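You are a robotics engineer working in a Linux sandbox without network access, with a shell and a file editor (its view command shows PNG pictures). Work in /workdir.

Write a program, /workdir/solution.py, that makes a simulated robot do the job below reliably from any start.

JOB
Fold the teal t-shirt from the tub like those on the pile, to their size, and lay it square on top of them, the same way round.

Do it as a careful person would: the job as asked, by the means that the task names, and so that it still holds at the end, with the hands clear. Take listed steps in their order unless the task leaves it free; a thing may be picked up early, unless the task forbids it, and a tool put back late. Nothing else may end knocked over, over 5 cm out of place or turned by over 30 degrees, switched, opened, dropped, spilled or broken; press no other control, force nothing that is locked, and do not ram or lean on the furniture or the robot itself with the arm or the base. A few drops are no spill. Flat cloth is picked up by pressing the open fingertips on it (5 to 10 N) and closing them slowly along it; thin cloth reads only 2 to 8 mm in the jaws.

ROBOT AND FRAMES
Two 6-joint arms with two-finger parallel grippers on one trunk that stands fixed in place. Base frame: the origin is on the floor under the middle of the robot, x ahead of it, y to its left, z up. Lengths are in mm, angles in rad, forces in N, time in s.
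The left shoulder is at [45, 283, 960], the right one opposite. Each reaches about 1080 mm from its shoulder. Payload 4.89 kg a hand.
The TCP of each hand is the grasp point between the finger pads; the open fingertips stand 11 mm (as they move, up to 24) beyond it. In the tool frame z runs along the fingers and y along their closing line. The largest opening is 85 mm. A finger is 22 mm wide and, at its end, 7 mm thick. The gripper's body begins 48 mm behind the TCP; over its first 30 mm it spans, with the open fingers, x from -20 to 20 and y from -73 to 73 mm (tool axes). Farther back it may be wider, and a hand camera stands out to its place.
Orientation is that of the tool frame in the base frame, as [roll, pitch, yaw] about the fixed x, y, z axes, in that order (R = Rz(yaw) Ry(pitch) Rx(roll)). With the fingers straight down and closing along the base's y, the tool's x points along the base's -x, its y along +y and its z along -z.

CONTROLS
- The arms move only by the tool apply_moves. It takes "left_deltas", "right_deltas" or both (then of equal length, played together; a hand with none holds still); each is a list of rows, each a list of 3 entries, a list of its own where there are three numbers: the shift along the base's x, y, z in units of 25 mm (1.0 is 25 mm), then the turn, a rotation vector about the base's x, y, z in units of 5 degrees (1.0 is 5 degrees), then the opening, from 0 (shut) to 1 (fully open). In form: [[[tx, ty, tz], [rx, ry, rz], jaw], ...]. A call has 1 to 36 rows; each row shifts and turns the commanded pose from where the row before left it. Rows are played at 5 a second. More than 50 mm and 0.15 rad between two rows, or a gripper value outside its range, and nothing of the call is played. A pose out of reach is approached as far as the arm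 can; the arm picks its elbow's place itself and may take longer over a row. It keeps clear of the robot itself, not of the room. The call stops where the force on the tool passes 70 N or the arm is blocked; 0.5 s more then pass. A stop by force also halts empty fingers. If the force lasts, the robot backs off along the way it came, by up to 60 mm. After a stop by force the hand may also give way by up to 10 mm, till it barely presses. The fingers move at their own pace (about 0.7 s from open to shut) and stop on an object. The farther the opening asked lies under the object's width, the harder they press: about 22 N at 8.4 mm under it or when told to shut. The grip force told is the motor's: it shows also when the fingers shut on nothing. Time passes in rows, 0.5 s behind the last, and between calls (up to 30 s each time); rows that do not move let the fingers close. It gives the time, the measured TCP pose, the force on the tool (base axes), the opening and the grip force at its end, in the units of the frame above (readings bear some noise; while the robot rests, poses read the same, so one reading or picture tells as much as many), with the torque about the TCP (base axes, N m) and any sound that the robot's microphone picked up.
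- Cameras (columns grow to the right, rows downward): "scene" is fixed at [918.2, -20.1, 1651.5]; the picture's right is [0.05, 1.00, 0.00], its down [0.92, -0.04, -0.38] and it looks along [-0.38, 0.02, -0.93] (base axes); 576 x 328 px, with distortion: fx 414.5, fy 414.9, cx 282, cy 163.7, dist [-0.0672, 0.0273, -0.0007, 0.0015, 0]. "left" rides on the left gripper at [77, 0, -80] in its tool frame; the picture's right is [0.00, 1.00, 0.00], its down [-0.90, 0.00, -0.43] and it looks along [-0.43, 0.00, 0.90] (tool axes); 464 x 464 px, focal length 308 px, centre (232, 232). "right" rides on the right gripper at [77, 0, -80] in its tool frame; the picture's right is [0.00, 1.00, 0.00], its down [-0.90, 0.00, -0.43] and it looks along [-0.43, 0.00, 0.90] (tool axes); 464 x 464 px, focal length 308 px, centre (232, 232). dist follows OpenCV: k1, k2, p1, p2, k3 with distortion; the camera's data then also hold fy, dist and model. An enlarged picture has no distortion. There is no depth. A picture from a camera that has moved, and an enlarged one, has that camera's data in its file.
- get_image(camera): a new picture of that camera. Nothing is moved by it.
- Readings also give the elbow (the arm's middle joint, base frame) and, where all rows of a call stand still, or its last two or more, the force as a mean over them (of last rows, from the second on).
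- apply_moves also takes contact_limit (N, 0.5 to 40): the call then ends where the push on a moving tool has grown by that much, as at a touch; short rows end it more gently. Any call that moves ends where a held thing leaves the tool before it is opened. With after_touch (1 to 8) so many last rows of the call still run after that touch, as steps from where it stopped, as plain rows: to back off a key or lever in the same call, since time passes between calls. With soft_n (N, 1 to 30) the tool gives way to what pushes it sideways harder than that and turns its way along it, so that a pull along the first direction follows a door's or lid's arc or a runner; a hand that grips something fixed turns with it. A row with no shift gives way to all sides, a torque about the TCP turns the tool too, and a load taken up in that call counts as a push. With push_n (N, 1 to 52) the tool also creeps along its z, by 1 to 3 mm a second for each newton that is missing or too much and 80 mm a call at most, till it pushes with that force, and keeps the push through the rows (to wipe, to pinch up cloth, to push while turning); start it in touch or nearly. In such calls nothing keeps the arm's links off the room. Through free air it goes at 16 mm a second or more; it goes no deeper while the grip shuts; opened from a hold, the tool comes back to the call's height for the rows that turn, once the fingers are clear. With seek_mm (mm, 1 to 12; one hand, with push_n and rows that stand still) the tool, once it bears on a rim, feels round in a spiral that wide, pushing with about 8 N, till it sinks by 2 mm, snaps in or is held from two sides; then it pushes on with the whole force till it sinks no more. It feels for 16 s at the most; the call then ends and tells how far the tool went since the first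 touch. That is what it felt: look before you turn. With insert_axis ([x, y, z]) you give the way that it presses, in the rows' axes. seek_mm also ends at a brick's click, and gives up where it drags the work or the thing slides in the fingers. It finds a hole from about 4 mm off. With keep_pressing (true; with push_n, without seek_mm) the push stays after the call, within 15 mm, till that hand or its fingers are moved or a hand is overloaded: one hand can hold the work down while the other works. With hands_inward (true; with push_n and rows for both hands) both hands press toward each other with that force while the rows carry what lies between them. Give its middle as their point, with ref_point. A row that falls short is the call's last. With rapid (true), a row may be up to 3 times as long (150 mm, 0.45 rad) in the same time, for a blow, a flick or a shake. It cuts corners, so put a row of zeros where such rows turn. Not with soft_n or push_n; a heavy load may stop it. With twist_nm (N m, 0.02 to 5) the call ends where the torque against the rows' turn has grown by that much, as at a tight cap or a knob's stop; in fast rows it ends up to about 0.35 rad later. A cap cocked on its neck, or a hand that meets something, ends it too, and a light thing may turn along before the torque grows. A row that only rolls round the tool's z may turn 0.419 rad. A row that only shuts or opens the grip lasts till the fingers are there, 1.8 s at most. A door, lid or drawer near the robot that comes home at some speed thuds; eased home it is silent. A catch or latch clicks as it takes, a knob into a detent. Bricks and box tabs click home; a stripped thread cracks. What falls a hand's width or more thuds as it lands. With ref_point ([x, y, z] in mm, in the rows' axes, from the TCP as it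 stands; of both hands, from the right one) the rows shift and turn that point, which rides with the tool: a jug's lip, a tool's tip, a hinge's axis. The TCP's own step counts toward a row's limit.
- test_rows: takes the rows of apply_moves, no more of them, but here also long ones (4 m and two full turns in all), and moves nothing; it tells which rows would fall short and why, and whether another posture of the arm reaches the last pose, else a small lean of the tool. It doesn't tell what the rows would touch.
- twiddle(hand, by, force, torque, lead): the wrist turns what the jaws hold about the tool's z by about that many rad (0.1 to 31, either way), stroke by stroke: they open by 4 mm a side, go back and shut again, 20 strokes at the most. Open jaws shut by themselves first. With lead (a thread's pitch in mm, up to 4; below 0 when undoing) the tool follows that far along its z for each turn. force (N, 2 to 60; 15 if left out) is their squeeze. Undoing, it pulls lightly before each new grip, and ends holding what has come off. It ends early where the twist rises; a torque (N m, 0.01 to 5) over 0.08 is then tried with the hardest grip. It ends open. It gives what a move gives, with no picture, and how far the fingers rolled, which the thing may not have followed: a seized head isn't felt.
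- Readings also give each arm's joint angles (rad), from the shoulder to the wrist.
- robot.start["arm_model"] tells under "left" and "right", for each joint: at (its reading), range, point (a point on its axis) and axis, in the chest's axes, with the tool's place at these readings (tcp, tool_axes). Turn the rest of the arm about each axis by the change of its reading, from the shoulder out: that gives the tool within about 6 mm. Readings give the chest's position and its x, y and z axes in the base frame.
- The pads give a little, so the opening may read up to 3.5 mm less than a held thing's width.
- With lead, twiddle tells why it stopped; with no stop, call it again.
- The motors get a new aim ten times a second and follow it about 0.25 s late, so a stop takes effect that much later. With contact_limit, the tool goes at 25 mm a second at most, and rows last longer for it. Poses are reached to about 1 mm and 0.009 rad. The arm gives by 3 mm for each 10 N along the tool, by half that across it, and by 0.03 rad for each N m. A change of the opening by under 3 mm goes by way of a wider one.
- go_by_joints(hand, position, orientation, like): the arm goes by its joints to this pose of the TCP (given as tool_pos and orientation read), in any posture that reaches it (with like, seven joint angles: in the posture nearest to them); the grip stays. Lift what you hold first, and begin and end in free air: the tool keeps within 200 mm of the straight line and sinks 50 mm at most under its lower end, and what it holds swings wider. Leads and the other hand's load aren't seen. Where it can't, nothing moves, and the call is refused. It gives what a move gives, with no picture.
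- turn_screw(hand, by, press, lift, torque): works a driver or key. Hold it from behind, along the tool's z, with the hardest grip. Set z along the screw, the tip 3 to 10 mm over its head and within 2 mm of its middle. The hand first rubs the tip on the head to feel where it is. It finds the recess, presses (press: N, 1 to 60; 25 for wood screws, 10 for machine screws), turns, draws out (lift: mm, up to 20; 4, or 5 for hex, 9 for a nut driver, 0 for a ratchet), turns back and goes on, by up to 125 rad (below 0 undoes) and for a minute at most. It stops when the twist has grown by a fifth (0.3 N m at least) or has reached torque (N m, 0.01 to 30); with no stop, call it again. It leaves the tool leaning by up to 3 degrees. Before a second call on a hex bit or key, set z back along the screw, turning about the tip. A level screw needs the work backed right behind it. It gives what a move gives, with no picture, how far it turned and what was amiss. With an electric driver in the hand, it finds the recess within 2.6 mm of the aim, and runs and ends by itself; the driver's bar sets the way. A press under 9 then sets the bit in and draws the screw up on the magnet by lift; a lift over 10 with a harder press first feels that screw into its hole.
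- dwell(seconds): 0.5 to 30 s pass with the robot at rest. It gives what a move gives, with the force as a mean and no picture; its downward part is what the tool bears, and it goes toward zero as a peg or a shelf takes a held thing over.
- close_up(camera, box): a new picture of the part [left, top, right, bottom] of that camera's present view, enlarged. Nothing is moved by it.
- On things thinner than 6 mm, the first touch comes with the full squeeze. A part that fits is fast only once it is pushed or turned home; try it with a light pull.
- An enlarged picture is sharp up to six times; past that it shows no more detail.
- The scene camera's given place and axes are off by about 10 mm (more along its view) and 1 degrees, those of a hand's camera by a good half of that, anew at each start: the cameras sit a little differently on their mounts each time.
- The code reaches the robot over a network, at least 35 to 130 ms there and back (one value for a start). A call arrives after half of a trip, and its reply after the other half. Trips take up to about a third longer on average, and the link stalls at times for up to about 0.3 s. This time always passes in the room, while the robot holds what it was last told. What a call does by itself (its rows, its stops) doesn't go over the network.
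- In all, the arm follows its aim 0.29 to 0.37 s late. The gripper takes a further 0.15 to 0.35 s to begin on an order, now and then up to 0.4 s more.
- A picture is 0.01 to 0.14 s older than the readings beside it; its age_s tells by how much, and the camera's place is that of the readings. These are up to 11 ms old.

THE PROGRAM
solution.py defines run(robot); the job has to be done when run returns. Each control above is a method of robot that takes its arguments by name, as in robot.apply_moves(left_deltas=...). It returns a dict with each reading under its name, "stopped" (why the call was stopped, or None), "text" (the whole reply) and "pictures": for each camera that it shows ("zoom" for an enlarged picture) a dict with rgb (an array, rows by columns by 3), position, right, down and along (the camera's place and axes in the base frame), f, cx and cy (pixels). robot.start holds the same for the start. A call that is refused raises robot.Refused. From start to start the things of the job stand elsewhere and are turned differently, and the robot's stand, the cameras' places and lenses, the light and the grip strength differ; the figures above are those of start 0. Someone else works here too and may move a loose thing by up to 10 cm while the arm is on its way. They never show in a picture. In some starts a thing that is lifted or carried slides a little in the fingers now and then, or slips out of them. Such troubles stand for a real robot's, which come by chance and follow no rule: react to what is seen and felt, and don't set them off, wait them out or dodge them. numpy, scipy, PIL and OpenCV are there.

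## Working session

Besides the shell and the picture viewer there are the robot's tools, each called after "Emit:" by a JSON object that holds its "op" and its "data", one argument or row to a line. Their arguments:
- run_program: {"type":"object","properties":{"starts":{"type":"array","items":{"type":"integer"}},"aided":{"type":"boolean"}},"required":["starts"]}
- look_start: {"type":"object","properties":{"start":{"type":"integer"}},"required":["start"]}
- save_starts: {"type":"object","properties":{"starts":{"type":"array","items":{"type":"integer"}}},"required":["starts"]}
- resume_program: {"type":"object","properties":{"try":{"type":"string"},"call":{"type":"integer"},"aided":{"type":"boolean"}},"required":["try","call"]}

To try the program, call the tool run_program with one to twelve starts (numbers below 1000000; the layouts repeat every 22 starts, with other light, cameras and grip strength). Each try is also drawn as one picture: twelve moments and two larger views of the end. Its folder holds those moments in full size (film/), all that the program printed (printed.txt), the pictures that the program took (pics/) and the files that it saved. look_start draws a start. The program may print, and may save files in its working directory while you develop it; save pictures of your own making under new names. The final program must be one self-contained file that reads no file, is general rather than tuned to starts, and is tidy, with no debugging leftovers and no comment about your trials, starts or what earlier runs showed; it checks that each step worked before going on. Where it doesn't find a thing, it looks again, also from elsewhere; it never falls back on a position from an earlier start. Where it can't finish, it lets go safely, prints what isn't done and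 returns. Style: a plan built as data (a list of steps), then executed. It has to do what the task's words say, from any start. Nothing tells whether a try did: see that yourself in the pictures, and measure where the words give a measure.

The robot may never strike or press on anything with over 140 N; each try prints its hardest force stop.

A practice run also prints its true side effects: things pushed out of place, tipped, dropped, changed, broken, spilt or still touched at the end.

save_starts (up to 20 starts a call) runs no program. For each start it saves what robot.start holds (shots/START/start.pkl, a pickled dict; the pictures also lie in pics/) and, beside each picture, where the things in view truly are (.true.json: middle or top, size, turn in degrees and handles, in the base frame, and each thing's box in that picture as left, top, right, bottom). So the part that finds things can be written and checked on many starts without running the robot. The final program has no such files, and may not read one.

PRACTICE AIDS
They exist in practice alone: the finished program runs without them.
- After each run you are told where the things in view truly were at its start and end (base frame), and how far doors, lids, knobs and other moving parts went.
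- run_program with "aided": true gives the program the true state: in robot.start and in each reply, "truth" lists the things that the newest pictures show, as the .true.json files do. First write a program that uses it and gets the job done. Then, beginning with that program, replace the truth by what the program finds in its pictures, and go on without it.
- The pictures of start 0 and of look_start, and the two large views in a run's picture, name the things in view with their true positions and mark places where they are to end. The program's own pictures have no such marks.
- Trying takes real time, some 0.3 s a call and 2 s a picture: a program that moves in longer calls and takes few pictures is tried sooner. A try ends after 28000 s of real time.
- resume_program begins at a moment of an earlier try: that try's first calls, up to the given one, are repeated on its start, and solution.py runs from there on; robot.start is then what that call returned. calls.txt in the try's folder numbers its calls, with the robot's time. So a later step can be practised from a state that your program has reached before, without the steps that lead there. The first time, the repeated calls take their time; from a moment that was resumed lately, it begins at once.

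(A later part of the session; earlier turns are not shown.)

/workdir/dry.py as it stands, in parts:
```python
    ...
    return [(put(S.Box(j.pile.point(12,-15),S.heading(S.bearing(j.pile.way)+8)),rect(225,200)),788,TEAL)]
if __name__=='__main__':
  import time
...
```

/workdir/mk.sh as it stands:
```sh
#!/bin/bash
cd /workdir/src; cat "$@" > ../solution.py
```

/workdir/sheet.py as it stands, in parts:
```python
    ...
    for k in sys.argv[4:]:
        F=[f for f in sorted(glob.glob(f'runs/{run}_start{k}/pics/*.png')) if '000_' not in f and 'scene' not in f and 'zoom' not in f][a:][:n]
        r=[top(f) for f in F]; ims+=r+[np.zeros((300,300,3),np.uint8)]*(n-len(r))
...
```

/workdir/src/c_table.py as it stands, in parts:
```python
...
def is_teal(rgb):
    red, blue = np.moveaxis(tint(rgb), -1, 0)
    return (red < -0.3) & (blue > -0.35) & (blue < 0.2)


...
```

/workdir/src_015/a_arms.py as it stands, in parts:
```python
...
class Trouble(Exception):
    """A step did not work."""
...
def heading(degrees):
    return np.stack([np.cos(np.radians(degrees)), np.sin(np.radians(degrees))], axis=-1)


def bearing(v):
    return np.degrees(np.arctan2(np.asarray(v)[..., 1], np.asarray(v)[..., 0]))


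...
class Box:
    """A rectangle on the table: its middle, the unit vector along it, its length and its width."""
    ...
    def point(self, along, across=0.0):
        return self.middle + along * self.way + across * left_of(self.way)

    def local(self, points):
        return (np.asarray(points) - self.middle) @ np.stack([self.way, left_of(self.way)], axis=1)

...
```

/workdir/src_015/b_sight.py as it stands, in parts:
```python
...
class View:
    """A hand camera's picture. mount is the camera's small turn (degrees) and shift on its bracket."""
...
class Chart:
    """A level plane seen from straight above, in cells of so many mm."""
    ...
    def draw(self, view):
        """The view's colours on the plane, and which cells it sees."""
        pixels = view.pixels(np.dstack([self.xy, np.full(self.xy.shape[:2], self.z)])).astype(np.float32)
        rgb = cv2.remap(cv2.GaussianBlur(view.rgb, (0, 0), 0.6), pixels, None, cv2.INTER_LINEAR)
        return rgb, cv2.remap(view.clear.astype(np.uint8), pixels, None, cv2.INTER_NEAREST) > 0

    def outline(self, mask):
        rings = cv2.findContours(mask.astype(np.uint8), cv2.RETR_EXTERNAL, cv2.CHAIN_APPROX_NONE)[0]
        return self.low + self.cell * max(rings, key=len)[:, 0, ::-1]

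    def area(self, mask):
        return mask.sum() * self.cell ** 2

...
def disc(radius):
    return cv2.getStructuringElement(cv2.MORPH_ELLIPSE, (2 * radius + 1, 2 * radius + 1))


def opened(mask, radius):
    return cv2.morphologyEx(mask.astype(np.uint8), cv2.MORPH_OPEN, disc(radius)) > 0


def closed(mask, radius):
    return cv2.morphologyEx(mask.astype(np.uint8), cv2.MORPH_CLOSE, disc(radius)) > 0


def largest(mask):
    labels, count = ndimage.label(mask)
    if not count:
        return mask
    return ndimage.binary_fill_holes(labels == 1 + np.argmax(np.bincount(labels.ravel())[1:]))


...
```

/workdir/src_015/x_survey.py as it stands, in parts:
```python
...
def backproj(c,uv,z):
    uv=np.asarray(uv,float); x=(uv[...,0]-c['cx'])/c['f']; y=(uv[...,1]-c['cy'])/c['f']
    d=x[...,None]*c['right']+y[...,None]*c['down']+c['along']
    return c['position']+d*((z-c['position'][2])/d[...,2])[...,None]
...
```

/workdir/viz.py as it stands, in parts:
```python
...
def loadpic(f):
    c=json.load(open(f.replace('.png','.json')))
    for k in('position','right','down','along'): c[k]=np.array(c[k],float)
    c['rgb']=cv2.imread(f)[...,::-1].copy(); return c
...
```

```bash
cd /workdir; cat > src/d_cloth.py <<'E'


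BODY_WIDTH, BODY_LENGTH = 345.0, 468.0      # a flat t-shirt, at the hem and from the hem to the collar


class Cloth:
    """The teal shirt as one view shows it."""

    def __init__(self, view, near, z):
        self.chart = chart = Chart(near - 480, near + 480, z, 2)
        rgb, sees = chart.draw(view)
        teal = opened(is_teal(rgb) & sees, 1)
        self.mask = largest(closed(teal, 4))
        self.area = chart.area(self.mask)
        self.found = self.area > 6000
        if self.found:
            self.whole = not (cv2.dilate(self.mask.astype(np.uint8), disc(3)).astype(bool) & ~sees).any()
            self.outline = chart.outline(self.mask)
            self.points = chart.xy[::2, ::2][self.mask[::2, ::2]]
            self.middle = self.points.mean(axis=0)
            white = rgb[..., [0, 2]].min(axis=-1) > 0.95 * np.median(rgb[teal & self.mask, 1])
            self.printed = chart.xy[white & ~teal & closed(self.mask, 22)]
            badge = largest(opened(self.mask & ~teal, 8))
            self.badge = chart.xy[badge].mean(axis=0) if chart.area(badge) > 2500 else None

    def tip(self, end, depth=30.0):
        """Where to pinch the tip of the cloth at a point of its outline, and the yaw to do it with."""
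        distance = np.linalg.norm(self.points - end, axis=1)
        return self.points[distance < depth].mean(axis=0), bearing(self.points[distance < 2 * depth].mean(axis=0) - end)

    def bulk(self, end):
        """How much cloth lies round a point of the outline: little at a sharp tip."""
        return (np.linalg.norm(self.points - end, axis=1) < 60).sum()

    def end_toward(self, way):
        return self.outline[np.argmax(self.outline @ way)]

    def end_of(self, line, inset):
        """The point of a line that lies so far inside the outline, where the line leaves the cloth."""
        along, across = line.local(self.points).T
        on = along[abs(across) < 7]
        if len(on) < 20:
            raise Trouble("the shirt does not lie as expected")
        return line.point(on.max() + 2 - inset)


def line_through(points, way):
    """The line that fits points, running about along way, and how far they stray from it."""
    if len(points) < 10:
        raise Trouble("an edge of the shirt was not found")
    dx, dy, x, y = cv2.fitLine(points.astype(np.float32), cv2.DIST_HUBER, 3, 0.01, 0.01).ravel()
    line = Box((x, y), np.array([dx, dy]) * np.sign(way @ (dx, dy)))
    return line, np.percentile(abs(line.local(points)[:, 1]), 92)


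def lower_body(cloth, way):
    """How well the cloth's end behind way fills a hem's width, and the frame of that end."""
    along, across = Box(cloth.middle, way).local(cloth.points).T
    hem = np.percentile(along, 0.7) - 2
    lower = along < hem + 190
    right, left = np.percentile(across[lower], [0.7, 99.3]) + [-2, 2]
    misfit = max(0, abs((left - right) / BODY_WIDTH - 0.96) - 0.07)
    frame = Box(Box(cloth.middle, way).point(hem, (left + right) / 2), way, along.max() + 2 - hem, left - right)
    return lower.sum() * 16 / (190 * (left - right)) - misfit, frame


class Body:
    """The shirt, found by its square lower end. frame starts at the hem and runs to the collar;
    a side is 1 for the frame's left and -1 for its right."""

    def __init__(self, cloth, ways=heading(np.arange(0, 360, 3))):
        self.fill, self.frame = max((lower_body(cloth, way) for way in ways), key=lambda found: found[0])
        self.cloth = cloth
        self.along, self.across = self.frame.local(cloth.outline).T

    def corner(self, side):
        return self.cloth.outline[np.argmax(np.where(self.along < 130, side * self.across - self.along, -np.inf))]

    def cuff(self, side):
        upper = self.along > self.frame.length / 2
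        return self.cloth.outline[np.argmax(np.where(upper, side * self.across + 0.3 * self.along, -np.inf))]

    def sleeve(self, side):
        """How far a cuff stands out beyond the body."""
        return side * self.frame.local(self.cuff(side))[1] - self.frame.width / 2

    def edge(self, side, upto=200):
        picked = (self.along > 40) & (self.along < upto) & (side * self.across > 0)
        return line_through(self.cloth.outline[picked], self.frame.way)

    def bluntness(self, side):
        """How far a corner of the hem falls short of a square one."""
        return np.linalg.norm(self.corner(side) - self.frame.point(0, side * self.frame.width / 2))

    def face_up(self):
        """Whether the print is up; a yoke that has fallen over the body shows the other face."""
        printed = self.frame.local(self.cloth.printed)[:, 0]
        if self.frame.length > 410:
            return len(printed) > 150
        return len(printed) < 12 or printed.min() < self.frame.length - 75

    def centre_line(self):
        """The line from the middle of the hem to the middle of the collar."""
        hem = (self.corner(1) + self.corner(-1)) / 2
        collar = self.across[self.along > self.frame.length - 24]
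        return Box(hem, self.frame.point(self.frame.length, (collar.min() + collar.max()) / 2) - hem)
E
./mk.sh a_arms.py b_sight.py c_table.py d_cloth.py
cat > t_cls.py <<'E'
import glob,sys,numpy as np,importlib.util
sp=importlib.util.spec_from_file_location('s','solution.py'); S=importlib.util.module_from_spec(sp); sp.loader.exec_module(S)
from viz import loadpic; import lib
def cloth(f,z=744):
    c=loadpic(f); mid=lib.backproj(c,np.array([232,153.]),z)[:2]
    return S.Cloth(S.View(c,np.zeros(6)),mid,z)
def tell(f):
    c=cloth(f)
    if not c.found: return print(f,'none')
    b=S.Body(c); F=b.frame
    try: st=[round(b.edge(s)[1]) for s in(1,-1)]
    except Exception: st=None
    print(f[5:].replace('_start','/').replace('/pics','')[:-9].ljust(12),'fill %.2f'%b.fill,'W',round(F.width),'L',round(F.length),'way',round(S.bearing(F.way)),'A',round(c.area/1e3),'blunt',[round(b.bluntness(s)) for s in(1,-1)],'stray',st,'slv',[round(b.sleeve(s)) for s in(1,-1)],'print',len(c.printed),'up',b.face_up(),'badge',None if c.badge is None else np.round(F.local(c.badge)).astype(int).tolist(),'' if c.whole else 'CUT')
if __name__=='__main__':
    run,a,n=sys.argv[1],int(sys.argv[2]),int(sys.argv[3])
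    for k in sys.argv[4:]:
        for f in [f for f in sorted(glob.glob(f'runs/{run}_start{k}/pics/*.png')) if '000_' not in f and 'scene' not in f][a:][:n]: tell(f)
E
python3 t_cls.py 015 13 1 0 3 7 9 12 20 21; python3 t_cls.py 015 13 5 1 8 13 5 19 12;  python3 t_cls.py 011 -9 3 9 13 1 12 3
```

```text
015/0/070    fill 1.00 W 345 L 326 way -6 A 116 blunt [7, 14] stray [1, 2] slv [101, 94] print 257 up False badge None CUT
015/3/067    fill 1.01 W 350 L 365 way -6 A 135 blunt [9, 7] stray [1, 2] slv [100, 92] print 2 up True badge None 
015/7/069    fill 1.00 W 347 L 357 way -3 A 132 blunt [8, 8] stray [1, 2] slv [104, 84] print 1 up True badge None CUT
015/9/067    fill 1.00 W 346 L 344 way -12 A 119 blunt [14, 8] stray [1, 1] slv [81, 97] print 55 up False badge None CUT
015/12/069   fill 1.00 W 347 L 368 way -3 A 132 blunt [14, 8] stray [1, 2] slv [94, 91] print 3 up True badge None 
015/20/067   fill 1.00 W 343 L 355 way -6 A 128 blunt [7, 7] stray [1, 1] slv [96, 86] print 4 up True badge None CUT
015/21/067   fill 1.00 W 357 L 371 way -6 A 141 blunt [10, 11] stray [1, 1] slv [100, 98] print 4 up True badge None CUT
015/1/069    fill 0.89 W 345 L 389 way 33 A 82 blunt [10, 59] stray [1, 33] slv [69, -108] print 24 up True badge None CUT
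015/1/082    fill 0.72 W 313 L 334 way 15 A 61 blunt [8, 110] stray [113, 105] slv [25, 68] print 6 up True badge None 
015/1/093    fill 0.65 W 356 L 304 way 87 A 49 blunt [64, 32] stray [39, 69] slv [-308, -4] print 0 up True badge None 
015/8/070    fill 0.98 W 348 L 312 way 9 A 97 blunt [28, 10] stray [15, 5] slv [133, 14] print 442 up True badge None CUT
015/8/083    fill 0.82 W 329 L 436 way -75 A 83 blunt [5, 22] stray [131, 62] slv [-81, -10] print 205 up True badge None CUT
015/8/094    fill 0.82 W 273 L 410 way -33 A 90 blunt [28, 36] stray [10, 7] slv [112, -37] print 0 up True badge None 
015/8/105    fill 0.75 W 355 L 383 way 36 A 79 blunt [9, 102] stray [5, 9] slv [-91, 42] print 0 up True badge None 
015/8/117    fill 0.94 W 318 L 477 way 3 A 126 blunt [40, 30] stray [7, 12] slv [-59, 16] print 0 up False badge None 
015/13/068   fill 0.74 W 313 L 382 way 39 A 62 blunt [42, 11] stray [72, 9] slv [74, -203] print 161 up True badge None CUT
015/13/080   fill 0.91 W 316 L 360 way -165 A 78 blunt [5, 51] stray [23, 7] slv [-6, 24] print 114 up True badge None 
015/13/092   fill 0.90 W 348 L 464 way -174 A 115 blunt [7, 87] stray [3, 24] slv [-24, 0] print 1277 up True badge [213, 31] 
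015/13/104   fill 0.92 W 321 L 461 way 27 A 125 blunt [48, 60] stray [5, 4] slv [4, 93] print 0 up False badge None 
015/13/114   fill 0.92 W 307 L 446 way 99 A 145 blunt [55, 23] stray [10, 2] slv [121, 88] print 21 up False badge None CUT
015/5/068    fill 0.82 W 313 L 518 way -87 A 116 blunt [20, 103] stray [3, 13] slv [-52, 50] print 1476 up True badge [162, -10] CUT
015/5/080    fill 1.00 W 341 L 337 way -9 A 118 blunt [10, 5] stray [1, 2] slv [46, 94] print 33 up False badge None CUT
015/5/092    fill 0.98 W 337 L 468 way 96 A 164 blunt [33, 14] stray [3, 2] slv [103, 49] print 0 up False badge None CUT
015/5/103    fill 1.00 W 332 L 454 way 93 A 153 blunt [9, 11] stray [1, 3] slv [95, 36] print 1134 up True badge [317, 15] CUT
015/5/111    fill 0.88 W 352 L 460 way -90 A 124 blunt [95, 15] stray [52, 4] slv [-120, 30] print 1340 up True badge [115, -71] 
015/19/067   fill 0.80 W 361 L 337 way -3 A 115 blunt [10, 104] stray [26, 13] slv [114, 62] print 1507 up True badge [171, -27] CUT
015/19/079   fill 1.00 W 341 L 347 way -3 A 123 blunt [5, 11] stray [1, 1] slv [66, 92] print 24 up False badge None CUT
015/19/091   fill 0.98 W 344 L 448 way 96 A 159 blunt [43, 22] stray [2, 4] slv [102, 45] print 0 up False badge None 
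015/19/103   fill 0.96 W 329 L 416 way 93 A 140 blunt [21, 41] stray [5, 3] slv [122, 52] print 1177 up True badge [276, 30] CUT
015/19/114   fill 0.95 W 358 L 471 way 177 A 129 blunt [24, 51] stray [12, 3] slv [19, -14] print 0 up False badge None 
015/12/069   fill 1.00 W 347 L 368 way -3 A 132 blunt [14, 8] stray [1, 2] slv [94, 91] print 3 up True badge None 
015/12/081   fill 0.84 W 356 L 364 way 12 A 105 blunt [2, 95] stray [25, 19] slv [81, 76] print 594 up True badge [156, -34] CUT
015/12/093   fill 0.81 W 313 L 442 way -42 A 81 blunt [71, 19] stray [2, 10] slv [59, -122] print 0 up False badge None 
015/12/105   fill 0.92 W 326 L 231 way 99 A 63 blunt [9, 39] stray [63, 69] slv [4, 7] print 64 up True badge None 
015/12/115   fill 0.63 W 344 L 225 way -24 A 43 blunt [17, 92] stray [54, 84] slv [5, 26] print 125 up True badge None CUT
011/9/077    fill 1.00 W 348 L 364 way 0 A 130 blunt [3, 10] stray [1, 1] slv [82, 96] print 0 up True badge None 
011/9/087    fill 1.01 W 347 L 479 way -6 A 164 blunt [3, 5] stray [1, 1] slv [37, 37] print 1532 up True badge [330, -1] CUT
011/9/097    fill 1.01 W 343 L 467 way 177 A 159 blunt [5, 5] stray [1, 1] slv [45, 66] print 0 up False badge None 
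011/13/077   fill 1.00 W 349 L 372 way -6 A 135 blunt [7, 5] stray [2, 1] slv [89, 100] print 0 up True badge None 
011/13/087   fill 1.01 W 350 L 470 way -3 A 164 blunt [9, 15] stray [1, 1] slv [17, 39] print 1527 up True badge [328, -12] CUT
011/13/097   fill 1.01 W 335 L 460 way 174 A 152 blunt [7, 8] stray [1, 1] slv [48, 82] print 0 up False badge None 
011/1/064    fill 0.82 W 332 L 493 way 66 A 107 blunt [59, 26] stray [115, 132] slv [-4, -107] print 1437 up True badge [234, 40] 
011/1/076    fill 0.99 W 324 L 454 way 93 A 146 blunt [11, 19] stray [1, 2] slv [76, 33] print 0 up False badge None 
011/1/086    fill 1.00 W 332 L 458 way -6 A 148 blunt [10, 5] stray [1, 2] slv [40, 27] print 0 up False badge None CUT
011/12/065   fill 0.79 W 370 L 346 way -9 A 122 blunt [95, 14] stray [16, 25] slv [48, 113] print 1405 up True badge [162, 23] 
011/12/076   fill 1.00 W 321 L 458 way 93 A 151 blunt [25, 11] stray [1, 1] slv [73, 59] print 0 up False badge None 
011/12/086   fill 0.95 W 302 L 460 way -9 A 131 blunt [15, 18] stray [2, 4] slv [50, -7] print 0 up False badge None 
011/3/066    fill 0.78 W 358 L 428 way -60 A 90 blunt [16, 52] stray [2, 8] slv [-137, 10] print 322 up True badge None 
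011/3/077    fill 1.00 W 313 L 471 way -87 A 143 blunt [3, 3] stray [2, 1] slv [-31, 85] print 0 up False badge None 
011/3/087    fill 0.92 W 350 L 447 way 3 A 129 blunt [74, 28] stray [32, 2] slv [-90, 16] print 0 up False badge None 
```

```bash
cd /workdir; ls; ls src; wc -l src/*; cat mk.sh; cat src/a_arms.py
```

```text
dry.py
e1.py
e2.py
fake.py
guard_m.pkl
lib.py
lib2.py
log.txt
mk.sh
mont.py
pics
runs
sheet.py
shots
sol_011.py
solution.py
src
src_011
src_015
start0
t_cal.py
t_cls.py
t_guard.py
t_guard2.py
t_map.py
t_opt.py
tb.pkl
viz.py
a_arms.py
b_sight.py
c_table.py
d_cloth.py
dev.py
e_job.py
x_fold.py
x_guard.py
x_push.py
x_survey.py
x_unfold.py
  264 src/a_arms.py
  137 src/b_sight.py
  103 src/c_table.py
  106 src/d_cloth.py
   31 src/dev.py
  289 src/e_job.py
  113 src/x_fold.py
   20 src/x_guard.py
   13 src/x_push.py
   35 src/x_survey.py
   69 src/x_unfold.py
 1180 total
#!/bin/bash
cd /workdir/src; cat "$@" > ../solution.py
"""Unfold a crumpled t-shirt, fold it like those on the pile and lay it on top of them."""
from itertools import product

import cv2
import numpy as np
from scipy import ndimage
from scipy.optimize import least_squares
from scipy.spatial.transform import Rotation

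LEFT, RIGHT = HANDS = "left", "right"
SIDE = {LEFT: 1, RIGHT: -1}
UP = np.array([0.0, 0.0, 1.0])


class Trouble(Exception):
    """A step did not work."""


def unit(v):
    v = np.asarray(v, float)
    return v / np.linalg.norm(v)


def heading(degrees):
    return np.stack([np.cos(np.radians(degrees)), np.sin(np.radians(degrees))], axis=-1)


def bearing(v):
    return np.degrees(np.arctan2(np.asarray(v)[..., 1], np.asarray(v)[..., 0]))


def left_of(v):
    return np.array([-v[1], v[0]])


def nearest_turn(angle, to, period=360.0):
    return to + (angle - to + period / 2) % period - period / 2


def dot(a, b):
    return (a * b).sum(axis=-1)


class Box:
    """A rectangle on the table: its middle, the unit vector along it, its length and its width."""

    def __init__(self, middle, way, length=0.0, width=0.0):
        self.middle, self.way, self.length, self.width = np.array(middle, float), unit(way), length, width

    def point(self, along, across=0.0):
        return self.middle + along * self.way + across * left_of(self.way)

    def local(self, points):
        return (np.asarray(points) - self.middle) @ np.stack([self.way, left_of(self.way)], axis=1)

    def distance(self, points):
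        return np.linalg.norm((abs(self.local(points)) - (self.length / 2, self.width / 2)).clip(0), axis=-1)


# ---------------------------------------------------------------- arms
# A pose is [x, y, z, yaw, lean_x, lean_y]: the place of the shut fingertips, which point down,
# are turned by yaw and then lean by so many degrees toward x and y. They close across the yaw's
# heading, and the hand's camera sits behind it.

ARM_FOOT = {LEFT: np.array([60.0, 420.0, 960.0]), RIGHT: np.array([60.0, -420.0, 960.0])}
UPPER_ARM, FOREARM, WRIST_STEP, ARM_SIDESTEP, TOOL_LENGTH = 425.0, 392.0, 100.0, 134.0, 266.0
SHUT_TIPS = 24.0            # how far the shut fingertips stand beyond the TCP
LINK_BALLS = [(65, 2), (62, 6), (60, 2), (48, 7), (45, 2), (45, 2)]     # radius and number, link by link
HAND_BALLS = np.array([[0, 0, -224, 42], [0, 0, -184, 42], [0, 0, -144, 42],
                       [0, 45, -86, 28], [0, -45, -86, 28], [77, 0, -112, 28]], float)
RADII = np.r_[np.repeat(*zip(*LINK_BALLS)), HAND_BALLS[:, 3]]
BRISK, CARRY, GENTLE = 95.0, 45.0, 25.0     # mm a row
STILL = [[0, 0, 0], [0, 0, 0]]


def pose(xy, z, yaw, lean=(0.0, 0.0)):
    return np.array([xy[0], xy[1], z, yaw, lean[0], lean[1]], float)


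def raised(p, by):
    return p + np.array([0, 0, by, 0, 0, 0])


def tool_turn(p):
    lean = Rotation.from_rotvec(p[..., [5, 4, 3]] * (1, -1, 0), degrees=True)
    return lean * Rotation.from_rotvec(p[..., 3:4] * UP, degrees=True) * Rotation.from_euler("y", np.pi)


def outward(hand, xy):
    return unit(np.asarray(xy[:2]) - ARM_FOOT[hand][:2])


def wrist_yaw(hand, xy, yaw, period=360.0):
    """Of the equal yaws, the one nearest the middle of the wrist's range."""
    return nearest_turn(yaw, bearing(outward(hand, xy)) + 12 * SIDE[hand], period)


class Posture:
    """How an arm stands for each of many poses: its stretch, its wrist's twist and balls that fill it."""

    def __init__(self, hand, poses):
        poses = np.atleast_2d(poses)
        axes = tool_turn(poses).as_matrix()
        fingers, foot = axes[..., 2], ARM_FOOT[hand]
        self.wrist = poses[:, :3] - TOOL_LENGTH * fingers
        reach = self.wrist - foot
        radius = np.hypot(reach[:, 0], reach[:, 1]).clip(ARM_SIDESTEP)
        swing = bearing(reach) + SIDE[hand] * np.degrees(np.arcsin(ARM_SIDESTEP / radius))
        ahead = np.c_[heading(swing), 0 * swing]
        inward = SIDE[hand] * np.cross(ahead, UP)
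        pitch = np.arctan2(dot(fingers, ahead), -fingers[:, 2])[:, None]
        step = np.cos(pitch) * ahead + np.sin(pitch) * UP
        out, up = dot(reach - WRIST_STEP * step, ahead).clip(1), (reach - WRIST_STEP * step)[:, 2]
        span = np.hypot(out, up)
        self.stretch = span / (UPPER_ARM + FOREARM)
        twist = np.degrees(np.arctan2(-dot(axes[..., 1], step), -dot(axes[..., 0], step)))
        self.twist = nearest_turn(twist, poses[:, 3] - swing)
        rise = (np.arctan2(up, out) + np.arccos(
            ((span ** 2 + UPPER_ARM ** 2 - FOREARM ** 2) / (2 * span * UPPER_ARM)).clip(-1, 1)))[:, None]
        shoulder = foot + ARM_SIDESTEP * inward
        elbow = shoulder + UPPER_ARM * (np.cos(rise) * ahead + np.sin(rise) * UP)
        knuckle = self.wrist - WRIST_STEP * step
        joints = [foot, shoulder, elbow, elbow - ARM_SIDESTEP * inward, knuckle - ARM_SIDESTEP * inward, knuckle, self.wrist]
        balls = [a + (b - a) * (k + 1) / n for a, b, (_, n) in zip(joints, joints[1:], LINK_BALLS) for k in range(n)]
        self.balls = np.stack(balls + [poses[:, :3] + axes @ ball[:3] for ball in HAND_BALLS], axis=1)


def in_reach(hand, p):
    return 0.22 < Posture(hand, p).stretch[0] < 0.965


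def eased(n):
    """Speeds for n rows that start softly and end more softly still."""
    return np.minimum(np.arange(1, n + 1) / 2, np.arange(n, 0, -1) ** 1.5 / 5).clip(0, 1)


class Arms:
    """Moves the hands along paths of poses, clear of each other and of the room."""

    def __init__(self, robot):
        self.robot = robot
        self.now = robot.start
        self.jaw = {h: min(1.0, self.now[h + "_width"] / 85.0) for h in HANDS}
        self.floor, self.wall, self.blocks = 0.0, 1e4, {}

    def at(self, hand):
        turn = Rotation.from_euler("xyz", self.now[hand + "_orientation"])
        fingers = turn.apply(UP)
        tips = self.now[hand + "_tool_pos"] + SHUT_TIPS * fingers
        lean = fingers[:2] / max(1e-9, np.hypot(*fingers[:2])) * np.degrees(np.arccos(min(1, -fingers[2])))
        p = pose(tips, tips[2], 0, lean)
        p[3] = -(tool_turn(p).inv() * turn).as_rotvec(degrees=True)[2]
        twist = Posture(hand, p).twist[0]
        p[3] += nearest_turn(twist, 0) - twist
        return p

    def width(self, hand):
        return self.now[hand + "_width"]

    def strain(self, pairs):
        """How badly each pair of poses breaks the arms' limits or comes too near to anything."""
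        flat = pairs.reshape(-1, 2, 6)
        left, right = postures = [Posture(hand, flat[:, k]) for k, hand in enumerate(HANDS)]
        a, b = left.balls.astype(np.float32), right.balls.astype(np.float32)
        apart = np.sqrt((dot(a, a)[:, :, None] + dot(b, b)[:, None] - 2 * a @ b.transpose(0, 2, 1)).clip(0))
        faults = [(50 - (apart - (RADII[:, None] + RADII).astype(np.float32)).min(axis=(1, 2))) / 5]
        for k, arm in enumerate(postures):
            balls, radii = arm.balls[:, -10:], RADII[-10:]
            free = np.minimum(balls[..., 2] - self.floor, self.wall - 25 - balls[..., 0])
            for box, top in self.blocks.values():
                free = np.minimum(free, np.hypot(box.distance(balls[..., :2]), (balls[..., 2] - top).clip(0)) - 5)
            faults += [(arm.stretch - 0.96) / 0.005, (0.25 - arm.stretch) / 0.01, (180 - arm.wrist[:, 0]) / 8,
                       (abs(arm.twist) - 162) / 2, (np.hypot(*flat[:, k, 4:].T) - 60) / 2, (14 - (free - radii).min(axis=1)) / 2]
        return (np.clip(faults, 0, None) ** 2).sum(axis=0).reshape(pairs.shape[:-2])

    def settle(self, wishes, moving, pinching=False):
        """Turns and leans the moving hands as little as frees them of strain. wishes holds options
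        of stations of pose pairs; gives the best option. A pinch keeps both fingertips level."""
        chance = np.random.default_rng(0)
        best, moving = wishes.copy(), np.array([h in moving for h in HANDS])
        for spread in np.geomspace(24, 1.5, 16):
            nudges = chance.normal(size=(40, 1, 1, 2, 3)) * moving[:, None] * (chance.random((40, 1, 1, 2, 1)) < 0.7)
            nudges[0] = 0
            trials = best + np.concatenate([0 * nudges, spread * nudges], axis=-1)
            if pinching:
                first = trials[:, :, 0]
                level = heading(first[..., 3])
                first[..., moving, 4:] = (level * dot(first[..., 4:], level)[..., None])[..., moving, :]
            change = trials - wishes
            others = np.pad(best - wishes, [(0, 0), (1, 1), (0, 0), (0, 0)], "edge")
            strain = self.strain(trials)
            cost = strain + (change ** 2 + (change - others[:, :-2]) ** 2 + (change - others[:, 2:]) ** 2).sum(axis=(-1, -2)) / 400
            pick = cost.argmin(axis=0)[None]
            best = np.take_along_axis(trials, pick[..., None, None], axis=0)[0]
        option = cost.min(axis=0).sum(axis=1).argmin()
        return best[option], np.take_along_axis(strain, pick, axis=0)[0, option].max()

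    def paired(self, paths):
        """The hands' paths side by side; a hand whose path has ended, or that has none, waits."""
        count = max(len(path) for path in paths.values())
        return np.stack([(list(paths.get(h, [])) + [paths.get(h, [self.at(h)])[-1]] * count)[:count] for h in HANDS], axis=1)

    def plan(self, routes):
        """The handiest of several routes that begin with a pinch, with either side of each hand ahead."""
        options = []
        for route in routes:
            for halves in product((-90, 90), repeat=len(route)):
                turned = {}
                for (hand, path), half in zip(route.items(), halves):
                    path = np.array(path)
                    yaw = (path[:, 3].min() + path[:, 3].max()) / 2
                    path[:, 3] += wrist_yaw(hand, path[:, :2].mean(axis=0), yaw - half, 180) + half - yaw
                    turned[hand] = path
                options.append(self.paired(turned))
        best, strain = self.settle(np.array(options), routes[0], pinching=True)
        if strain > 30:
            raise Trouble("the hands cannot get at the cloth")
        return {h: list(best[:, HANDS.index(h)]) for h in routes[0]}

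    def play(self, rows, **options):
        for first in range(0, len(next(iter(rows.values()))), 36):
            part = {h: r[first:first + 36] for h, r in rows.items()}
            self.now = self.robot.apply_moves(**{h + "_deltas": r for h, r in part.items()}, **options)
            self.jaw.update({h: r[-1][2] for h, r in part.items()})
            if self.now["stopped"]:
                break
        return self.now["stopped"]

    def move(self, paths, pace=CARRY, jaw=None, release=None, exact=False, **options):
        """Takes each hand through its poses, all in step, easing in and out. jaw sets openings on
        the way. release opens hands that far before they start, and keeps it for the first leg."""
        release = release or {}
        jaw = {**self.jaw, **release, **(jaw or {})}
        corners = self.paired({h: [self.at(h), *path] for h, path in paths.items()})
        per_row = np.array([pace] * 3 + [7.5 * max(1.0, pace / CARRY)] * 3)

        def durations(way):
            return np.linalg.norm((np.diff(way, axis=0) / per_row).reshape(-1, 4, 3), axis=2).max(axis=1) + 1e-3

        pieces = (durations(corners) * pace // 170).astype(int) + 1
        way = np.concatenate([corners[:1]] + [np.linspace(a, b, n + 1)[1:] for a, b, n in zip(corners, corners[1:], pieces)])
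        if not exact and self.strain(way[1:]).max() > 1:
            way[1:] = self.settle(way[None, 1:], paths)[0]
        marks = np.r_[0, np.cumsum(durations(way))]
        n = int(marks[-1]) + 2
        while eased(n).sum() < marks[-1]:
            n += 1
        times = np.r_[0, np.cumsum(eased(n))] / eased(n).sum() * marks[-1]
        rows = {}
        for hand in paths:
            steps = np.stack([np.interp(times, marks, column) for column in way[:, HANDS.index(hand)].T], axis=1)
            turns = tool_turn(steps)
            shifts = np.diff(steps[:, :3] - SHUT_TIPS * turns.apply(UP), axis=0) / 25
            rolls = (turns[1:] * turns[:-1].inv()).as_rotvec(degrees=True) / 5
            early = float(release.get(hand, jaw[hand]))
            openings = np.where((times[:-1] < marks[pieces[0]]) & (len(pieces) > 1), early, float(jaw[hand]))
            rows[hand] = [STILL + [early]] * bool(release) + [
                list(row) for row in zip(shifts.tolist(), rolls.tolist(), openings.tolist())]
        if pace > CARRY:
            options["rapid"] = True
        return self.play(rows, **options)

    def set_jaws(self, jaw):
        return self.play({h: [STILL + [float(j)]] * 2 for h, j in jaw.items()})
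```

```bash
cd /workdir; cat src/b_sight.py src/c_table.py
```

```text
# ---------------------------------------------------------------- pictures

CAMERA_IN_TOOL = np.array([77.0, 0.0, -80.0 - SHUT_TIPS])
CLEAR_RAY = np.array([-0.2, 0.0, 0.98])     # the middle of what the fingers leave free, in tool axes


def look_pose(hand, xy, z, height, yaw):
    """A pose from which the hand's camera, so high over z, has xy in the clear part of its view."""
    for lean in range(-8, 50, 2):
        p = pose(xy, z, wrist_yaw(hand, xy, yaw), heading(yaw) * min(lean, 0) + outward(hand, xy) * max(lean, 0))
        turn = tool_turn(p)
        ray = turn.apply(CLEAR_RAY)
        p[:3] += ray * height / ray[2] - turn.apply(CAMERA_IN_TOOL)
        if in_reach(hand, p):
            break
    return p


class View:
    """A hand camera's picture. mount is the camera's small turn (degrees) and shift on its bracket."""

    def __init__(self, picture, mount):
        self.rgb = np.ascontiguousarray(picture["rgb"])
        self.f, self.middle = picture["f"], np.array([picture["cx"], picture["cy"]]) - 0.5
        self.told_axes = np.stack([picture["right"], picture["down"], picture["along"]], axis=1)
        self.told_place = np.array(picture["position"], float)
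        self.mount = mount
        rows, columns = np.indices(self.rgb.shape[:2]) / len(self.rgb)
        self.clear = ((rows < 0.58) | (abs(columns - 0.5) < 0.22)) & (rows < 0.95)
        self.features = None

    def placed(self, mount):
        return (self.told_place + self.told_axes @ mount[3:],
                self.told_axes @ Rotation.from_rotvec(mount[:3], degrees=True).as_matrix())

    def pixels(self, points):
        place, axes = self.placed(self.mount)
        local = (points - place) @ axes
        return (self.f * local[..., :2] / np.maximum(local[..., 2:], 1e-3) + self.middle).clip(-1e4, 1e4)

    def find_features(self):
        if self.features is None:
            sift = cv2.SIFT_create(1500, contrastThreshold=0.008)
            spots, looks = sift.detectAndCompute(cv2.cvtColor(self.rgb, cv2.COLOR_RGB2GRAY), self.clear.astype(np.uint8))
            pixels = np.array([s.pt for s in spots]).reshape(-1, 2) - 0.25
            self.features = np.c_[(pixels - self.middle) / self.f, np.ones(len(pixels))], looks
        return self.features


def calibrate(views, mount):
    """Fits one camera's mount so that the views' rays meet, and gives the points where they do."""
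    pairs = []
    for i, one in enumerate(views):
        for j, other in enumerate(views[:i]):
            (rays_a, looks_a), (rays_b, looks_b) = one.find_features(), other.find_features()
            if len(rays_a) > 1 and len(rays_b) > 1 and (one.mount is mount or other.mount is mount):
                pairs += [(i, j, *rays_a[best.queryIdx], *rays_b[best.trainIdx])
                          for best, second in cv2.BFMatcher().knnMatch(looks_a, looks_b, k=2)
                          if best.distance < 0.8 * second.distance]
    if len(pairs) < 60:
        raise Trouble("the pictures show too little in common")

    def meet(trial, pairs):
        places, axes = map(np.array, zip(*[v.placed(trial if v.mount is mount else v.mount) for v in views]))
        i, j = pairs[:, :2].astype(int).T
        a, b = np.einsum("nij,nj->ni", axes[i], pairs[:, 2:5]), np.einsum("nij,nj->ni", axes[j], pairs[:, 5:])
        normal, base = np.cross(a, b), places[j] - places[i]
        size = (normal ** 2).sum(axis=1) + 1e-12
        along = (np.cross(base, b) * normal).sum(axis=1) / size
        return (base * normal).sum(axis=1) / np.sqrt(size), places[i] + a * along[:, None]

    pairs = np.array(pairs)
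    miss, points = meet(np.zeros(6), pairs)
    pairs = pairs[(abs(miss) < 25) & (points[:, 2] > 400) & (points[:, 2] < 1000)]
    likely = np.array([0.6, 0.6, 0.6, 5, 5, 5])
    mount[:] = least_squares(lambda m: np.r_[meet(m, pairs)[0], m / likely], np.zeros(6), loss="cauchy", f_scale=1.5).x
    miss, points = meet(mount, pairs)
    return points[abs(miss) < 1.5]


def tint(rgb):
    """Red and blue against green, as logarithms: the same in light and shade."""
    level = np.log(np.asarray(rgb, np.float32) + 3)
    return level[..., [0, 2]] - level[..., [1]]


class Chart:
    """A level plane seen from straight above, in cells of so many mm."""

    def __init__(self, low, high, z, cell):
        self.low, self.cell, self.z = np.array(low, float), cell, z
        self.xy = self.low + cell * np.stack(np.indices(np.ceil((np.array(high) - self.low) / cell).astype(int)), axis=-1)

    def draw(self, view):
        """The view's colours on the plane, and which cells it sees."""
        pixels = view.pixels(np.dstack([self.xy, np.full(self.xy.shape[:2], self.z)])).astype(np.float32)
        rgb = cv2.remap(cv2.GaussianBlur(view.rgb, (0, 0), 0.6), pixels, None, cv2.INTER_LINEAR)
        return rgb, cv2.remap(view.clear.astype(np.uint8), pixels, None, cv2.INTER_NEAREST) > 0

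    def outline(self, mask):
        rings = cv2.findContours(mask.astype(np.uint8), cv2.RETR_EXTERNAL, cv2.CHAIN_APPROX_NONE)[0]
        return self.low + self.cell * max(rings, key=len)[:, 0, ::-1]

    def area(self, mask):
        return mask.sum() * self.cell ** 2

    def value(self, grid, points):
        cells = (np.asarray(points, float) - self.low) / self.cell
        return ndimage.map_coordinates(grid.astype(np.float32), np.moveaxis(np.atleast_2d(cells), -1, 0), order=1)


def disc(radius):
    return cv2.getStructuringElement(cv2.MORPH_ELLIPSE, (2 * radius + 1, 2 * radius + 1))


def opened(mask, radius):
    return cv2.morphologyEx(mask.astype(np.uint8), cv2.MORPH_OPEN, disc(radius)) > 0


def closed(mask, radius):
    return cv2.morphologyEx(mask.astype(np.uint8), cv2.MORPH_CLOSE, disc(radius)) > 0


def largest(mask):
    labels, count = ndimage.label(mask)
    if not count:
        return mask
    return ndimage.binary_fill_holes(labels == 1 + np.argmax(np.bincount(labels.ravel())[1:]))


def hull_of(mask):
    hull = np.zeros(mask.shape, np.uint8)
    if mask.any():
        cv2.fillConvexPoly(hull, cv2.convexHull(np.argwhere(mask)[:, ::-1].astype(np.int32)), 1)
    return hull > 0


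TUB_HEIGHT = 70.0


def is_teal(rgb):
    red, blue = np.moveaxis(tint(rgb), -1, 0)
    return (red < -0.3) & (blue > -0.35) & (blue < 0.2)


def is_red(rgb):
    red, blue = np.moveaxis(tint(rgb), -1, 0)
    return (red > 0.6) & (blue > -0.45)


def warmth(rgb):
    return -np.diff(tint(rgb), axis=-1)[..., 0]


def box_round(outline, way):
    """The rectangle that fits an outline's four sides, with its length about along way."""
    turn = nearest_turn(cv2.minAreaRect(outline.astype(np.float32))[2], bearing(way), 90)
    box = Box(outline.mean(axis=0), heading(turn))
    for _ in range(3):
        local = box.local(outline)
        low, high = np.percentile(local, [3, 97], axis=0)
        local -= (low + high) / 2
        half, places, slopes = (high - low) / 2, np.zeros((2, 2)), []
        for axis in (0, 1):
            for k, sign in enumerate((-1, 1)):
                side = local[(sign * local[:, axis] > half[axis] / 2) & (abs(local[:, 1 - axis]) < 0.8 * half[1 - axis])]
                if len(side) < 5:
                    raise Trouble("an outline has no four sides")
                places[axis, k] = np.median(side[:, axis])
                slopes.append(np.polyfit(side[:, 1 - axis], side[:, axis], 1)[0] * (1 if axis else -1))
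        turn += np.degrees(np.arctan(np.median(slopes)))
        box = Box(box.point(*((low + high) / 2 + places.mean(axis=1))), heading(turn), *(places[:, 1] - places[:, 0]))
    return box


class Table:
    """The table as the first views show it: its height and edges, and about where things are on it."""

    def __init__(self, views, points):
        heights = np.arange(400.0, 1000.0)
        self.z = heights[np.exp(-((points[:, 2:] - heights) / 4) ** 2).sum(axis=0).argmax()]
        self.chart = chart = Chart((100, -600), (1300, 1600), self.z, 5)
        drawn = [chart.draw(v) for v in views]
        seen = np.sum([sees for _, sees in drawn], axis=0)
        colours = np.concatenate([rgb[sees] for rgb, sees in drawn])
        warm = warmth(colours[~is_red(colours)])
        self.wood = np.median(warm[warm > (np.percentile(warm, 10) + np.percentile(warm, 90)) / 2])

        def share(test):
            return np.sum([test(rgb) & sees for rgb, sees in drawn], axis=0) / np.maximum(seen, 1)

        self.bare = share(self.is_wood) > 0.49
        top = largest(opened(self.bare | (share(is_red) > 0.5), 4))
        if chart.area(top) < 3e5:
            raise Trouble("the table was not found")
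        x, y = np.where(top[..., None], chart.xy, np.nan).transpose(2, 0, 1)
        columns, rows = top.sum(axis=0) > 40, top.sum(axis=1) > 40
        self.low = np.array([np.median(np.nanmin(x[:, columns], axis=0)), np.percentile(np.nanmin(y[rows], axis=1), 30)])
        self.high = np.array([np.percentile(np.nanmax(x[:, columns], axis=0), 70), np.median(np.nanmax(y[rows], axis=1))])
        on = self.holds(chart.xy, 5)
        teal, red = on & (share(is_teal) > 0.5), on & (share(is_red) > 0.5)
        pale = on & (share(self.is_pale) > 0.5)
        blobs = {"shirt": largest(opened(teal, 1)), "pile": largest(opened(red, 1)), "tub": largest(opened(pale, 9))}
        self.places = {name: chart.xy[blob].mean(axis=0) for name, blob in blobs.items() if chart.area(blob) > 8000}
        movable = cv2.dilate((blobs["shirt"] | blobs["tub"]).astype(np.uint8), disc(14)) > 0
        self.taken = opened(on & (seen > 0) & ~self.bare & ~movable, 2)

    def is_wood(self, rgb):
        return (warmth(rgb) > self.wood - 0.26) & ~is_red(rgb)

    def is_pale(self, rgb):
        return (warmth(rgb) <= self.wood - 0.26) & (warmth(rgb) > self.wood - 0.72) & ~is_teal(rgb)

    def holds(self, xy, margin=0.0):
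        return ((xy > self.low + margin) & (xy < self.high - margin)).all(axis=-1)


def find_tub(table, view, near, way):
    """The tub's rim, from a view above it."""
    chart = Chart(near - 320, near + 320, table.z + TUB_HEIGHT, 2)
    rgb, sees = chart.draw(view)
    eye = view.placed(view.mount)[0]
    behind = eye[:2] + (chart.xy - eye[:2]) * (eye[2] - table.z) / (eye[2] - chart.z)
    rim = largest(opened(table.is_pale(rgb) & sees & table.holds(behind, 10), 10))
    if chart.area(rim) < 20000:
        raise Trouble("the tub was not found")
    return box_round(chart.outline(rim), way)


def find_pile(view, near, z):
    """The pile's top at its height: a box that runs toward the collar."""
    chart = Chart(near - 300, near + 300, z, 1.5)
    rgb, sees = chart.draw(view)
    top = hull_of(largest(closed(opened(closed(is_red(rgb), 3) & sees, 1), 16)))
    printed = chart.xy[ndimage.binary_erosion(top, iterations=6) & (tint(rgb)[..., 0] < 0.4)]
    if chart.area(top) < 20000 or len(printed) < 50:
        raise Trouble("the pile was not found")
    return box_round(chart.outline(top), chart.xy[top].mean(axis=0) - printed.mean(axis=0))
```

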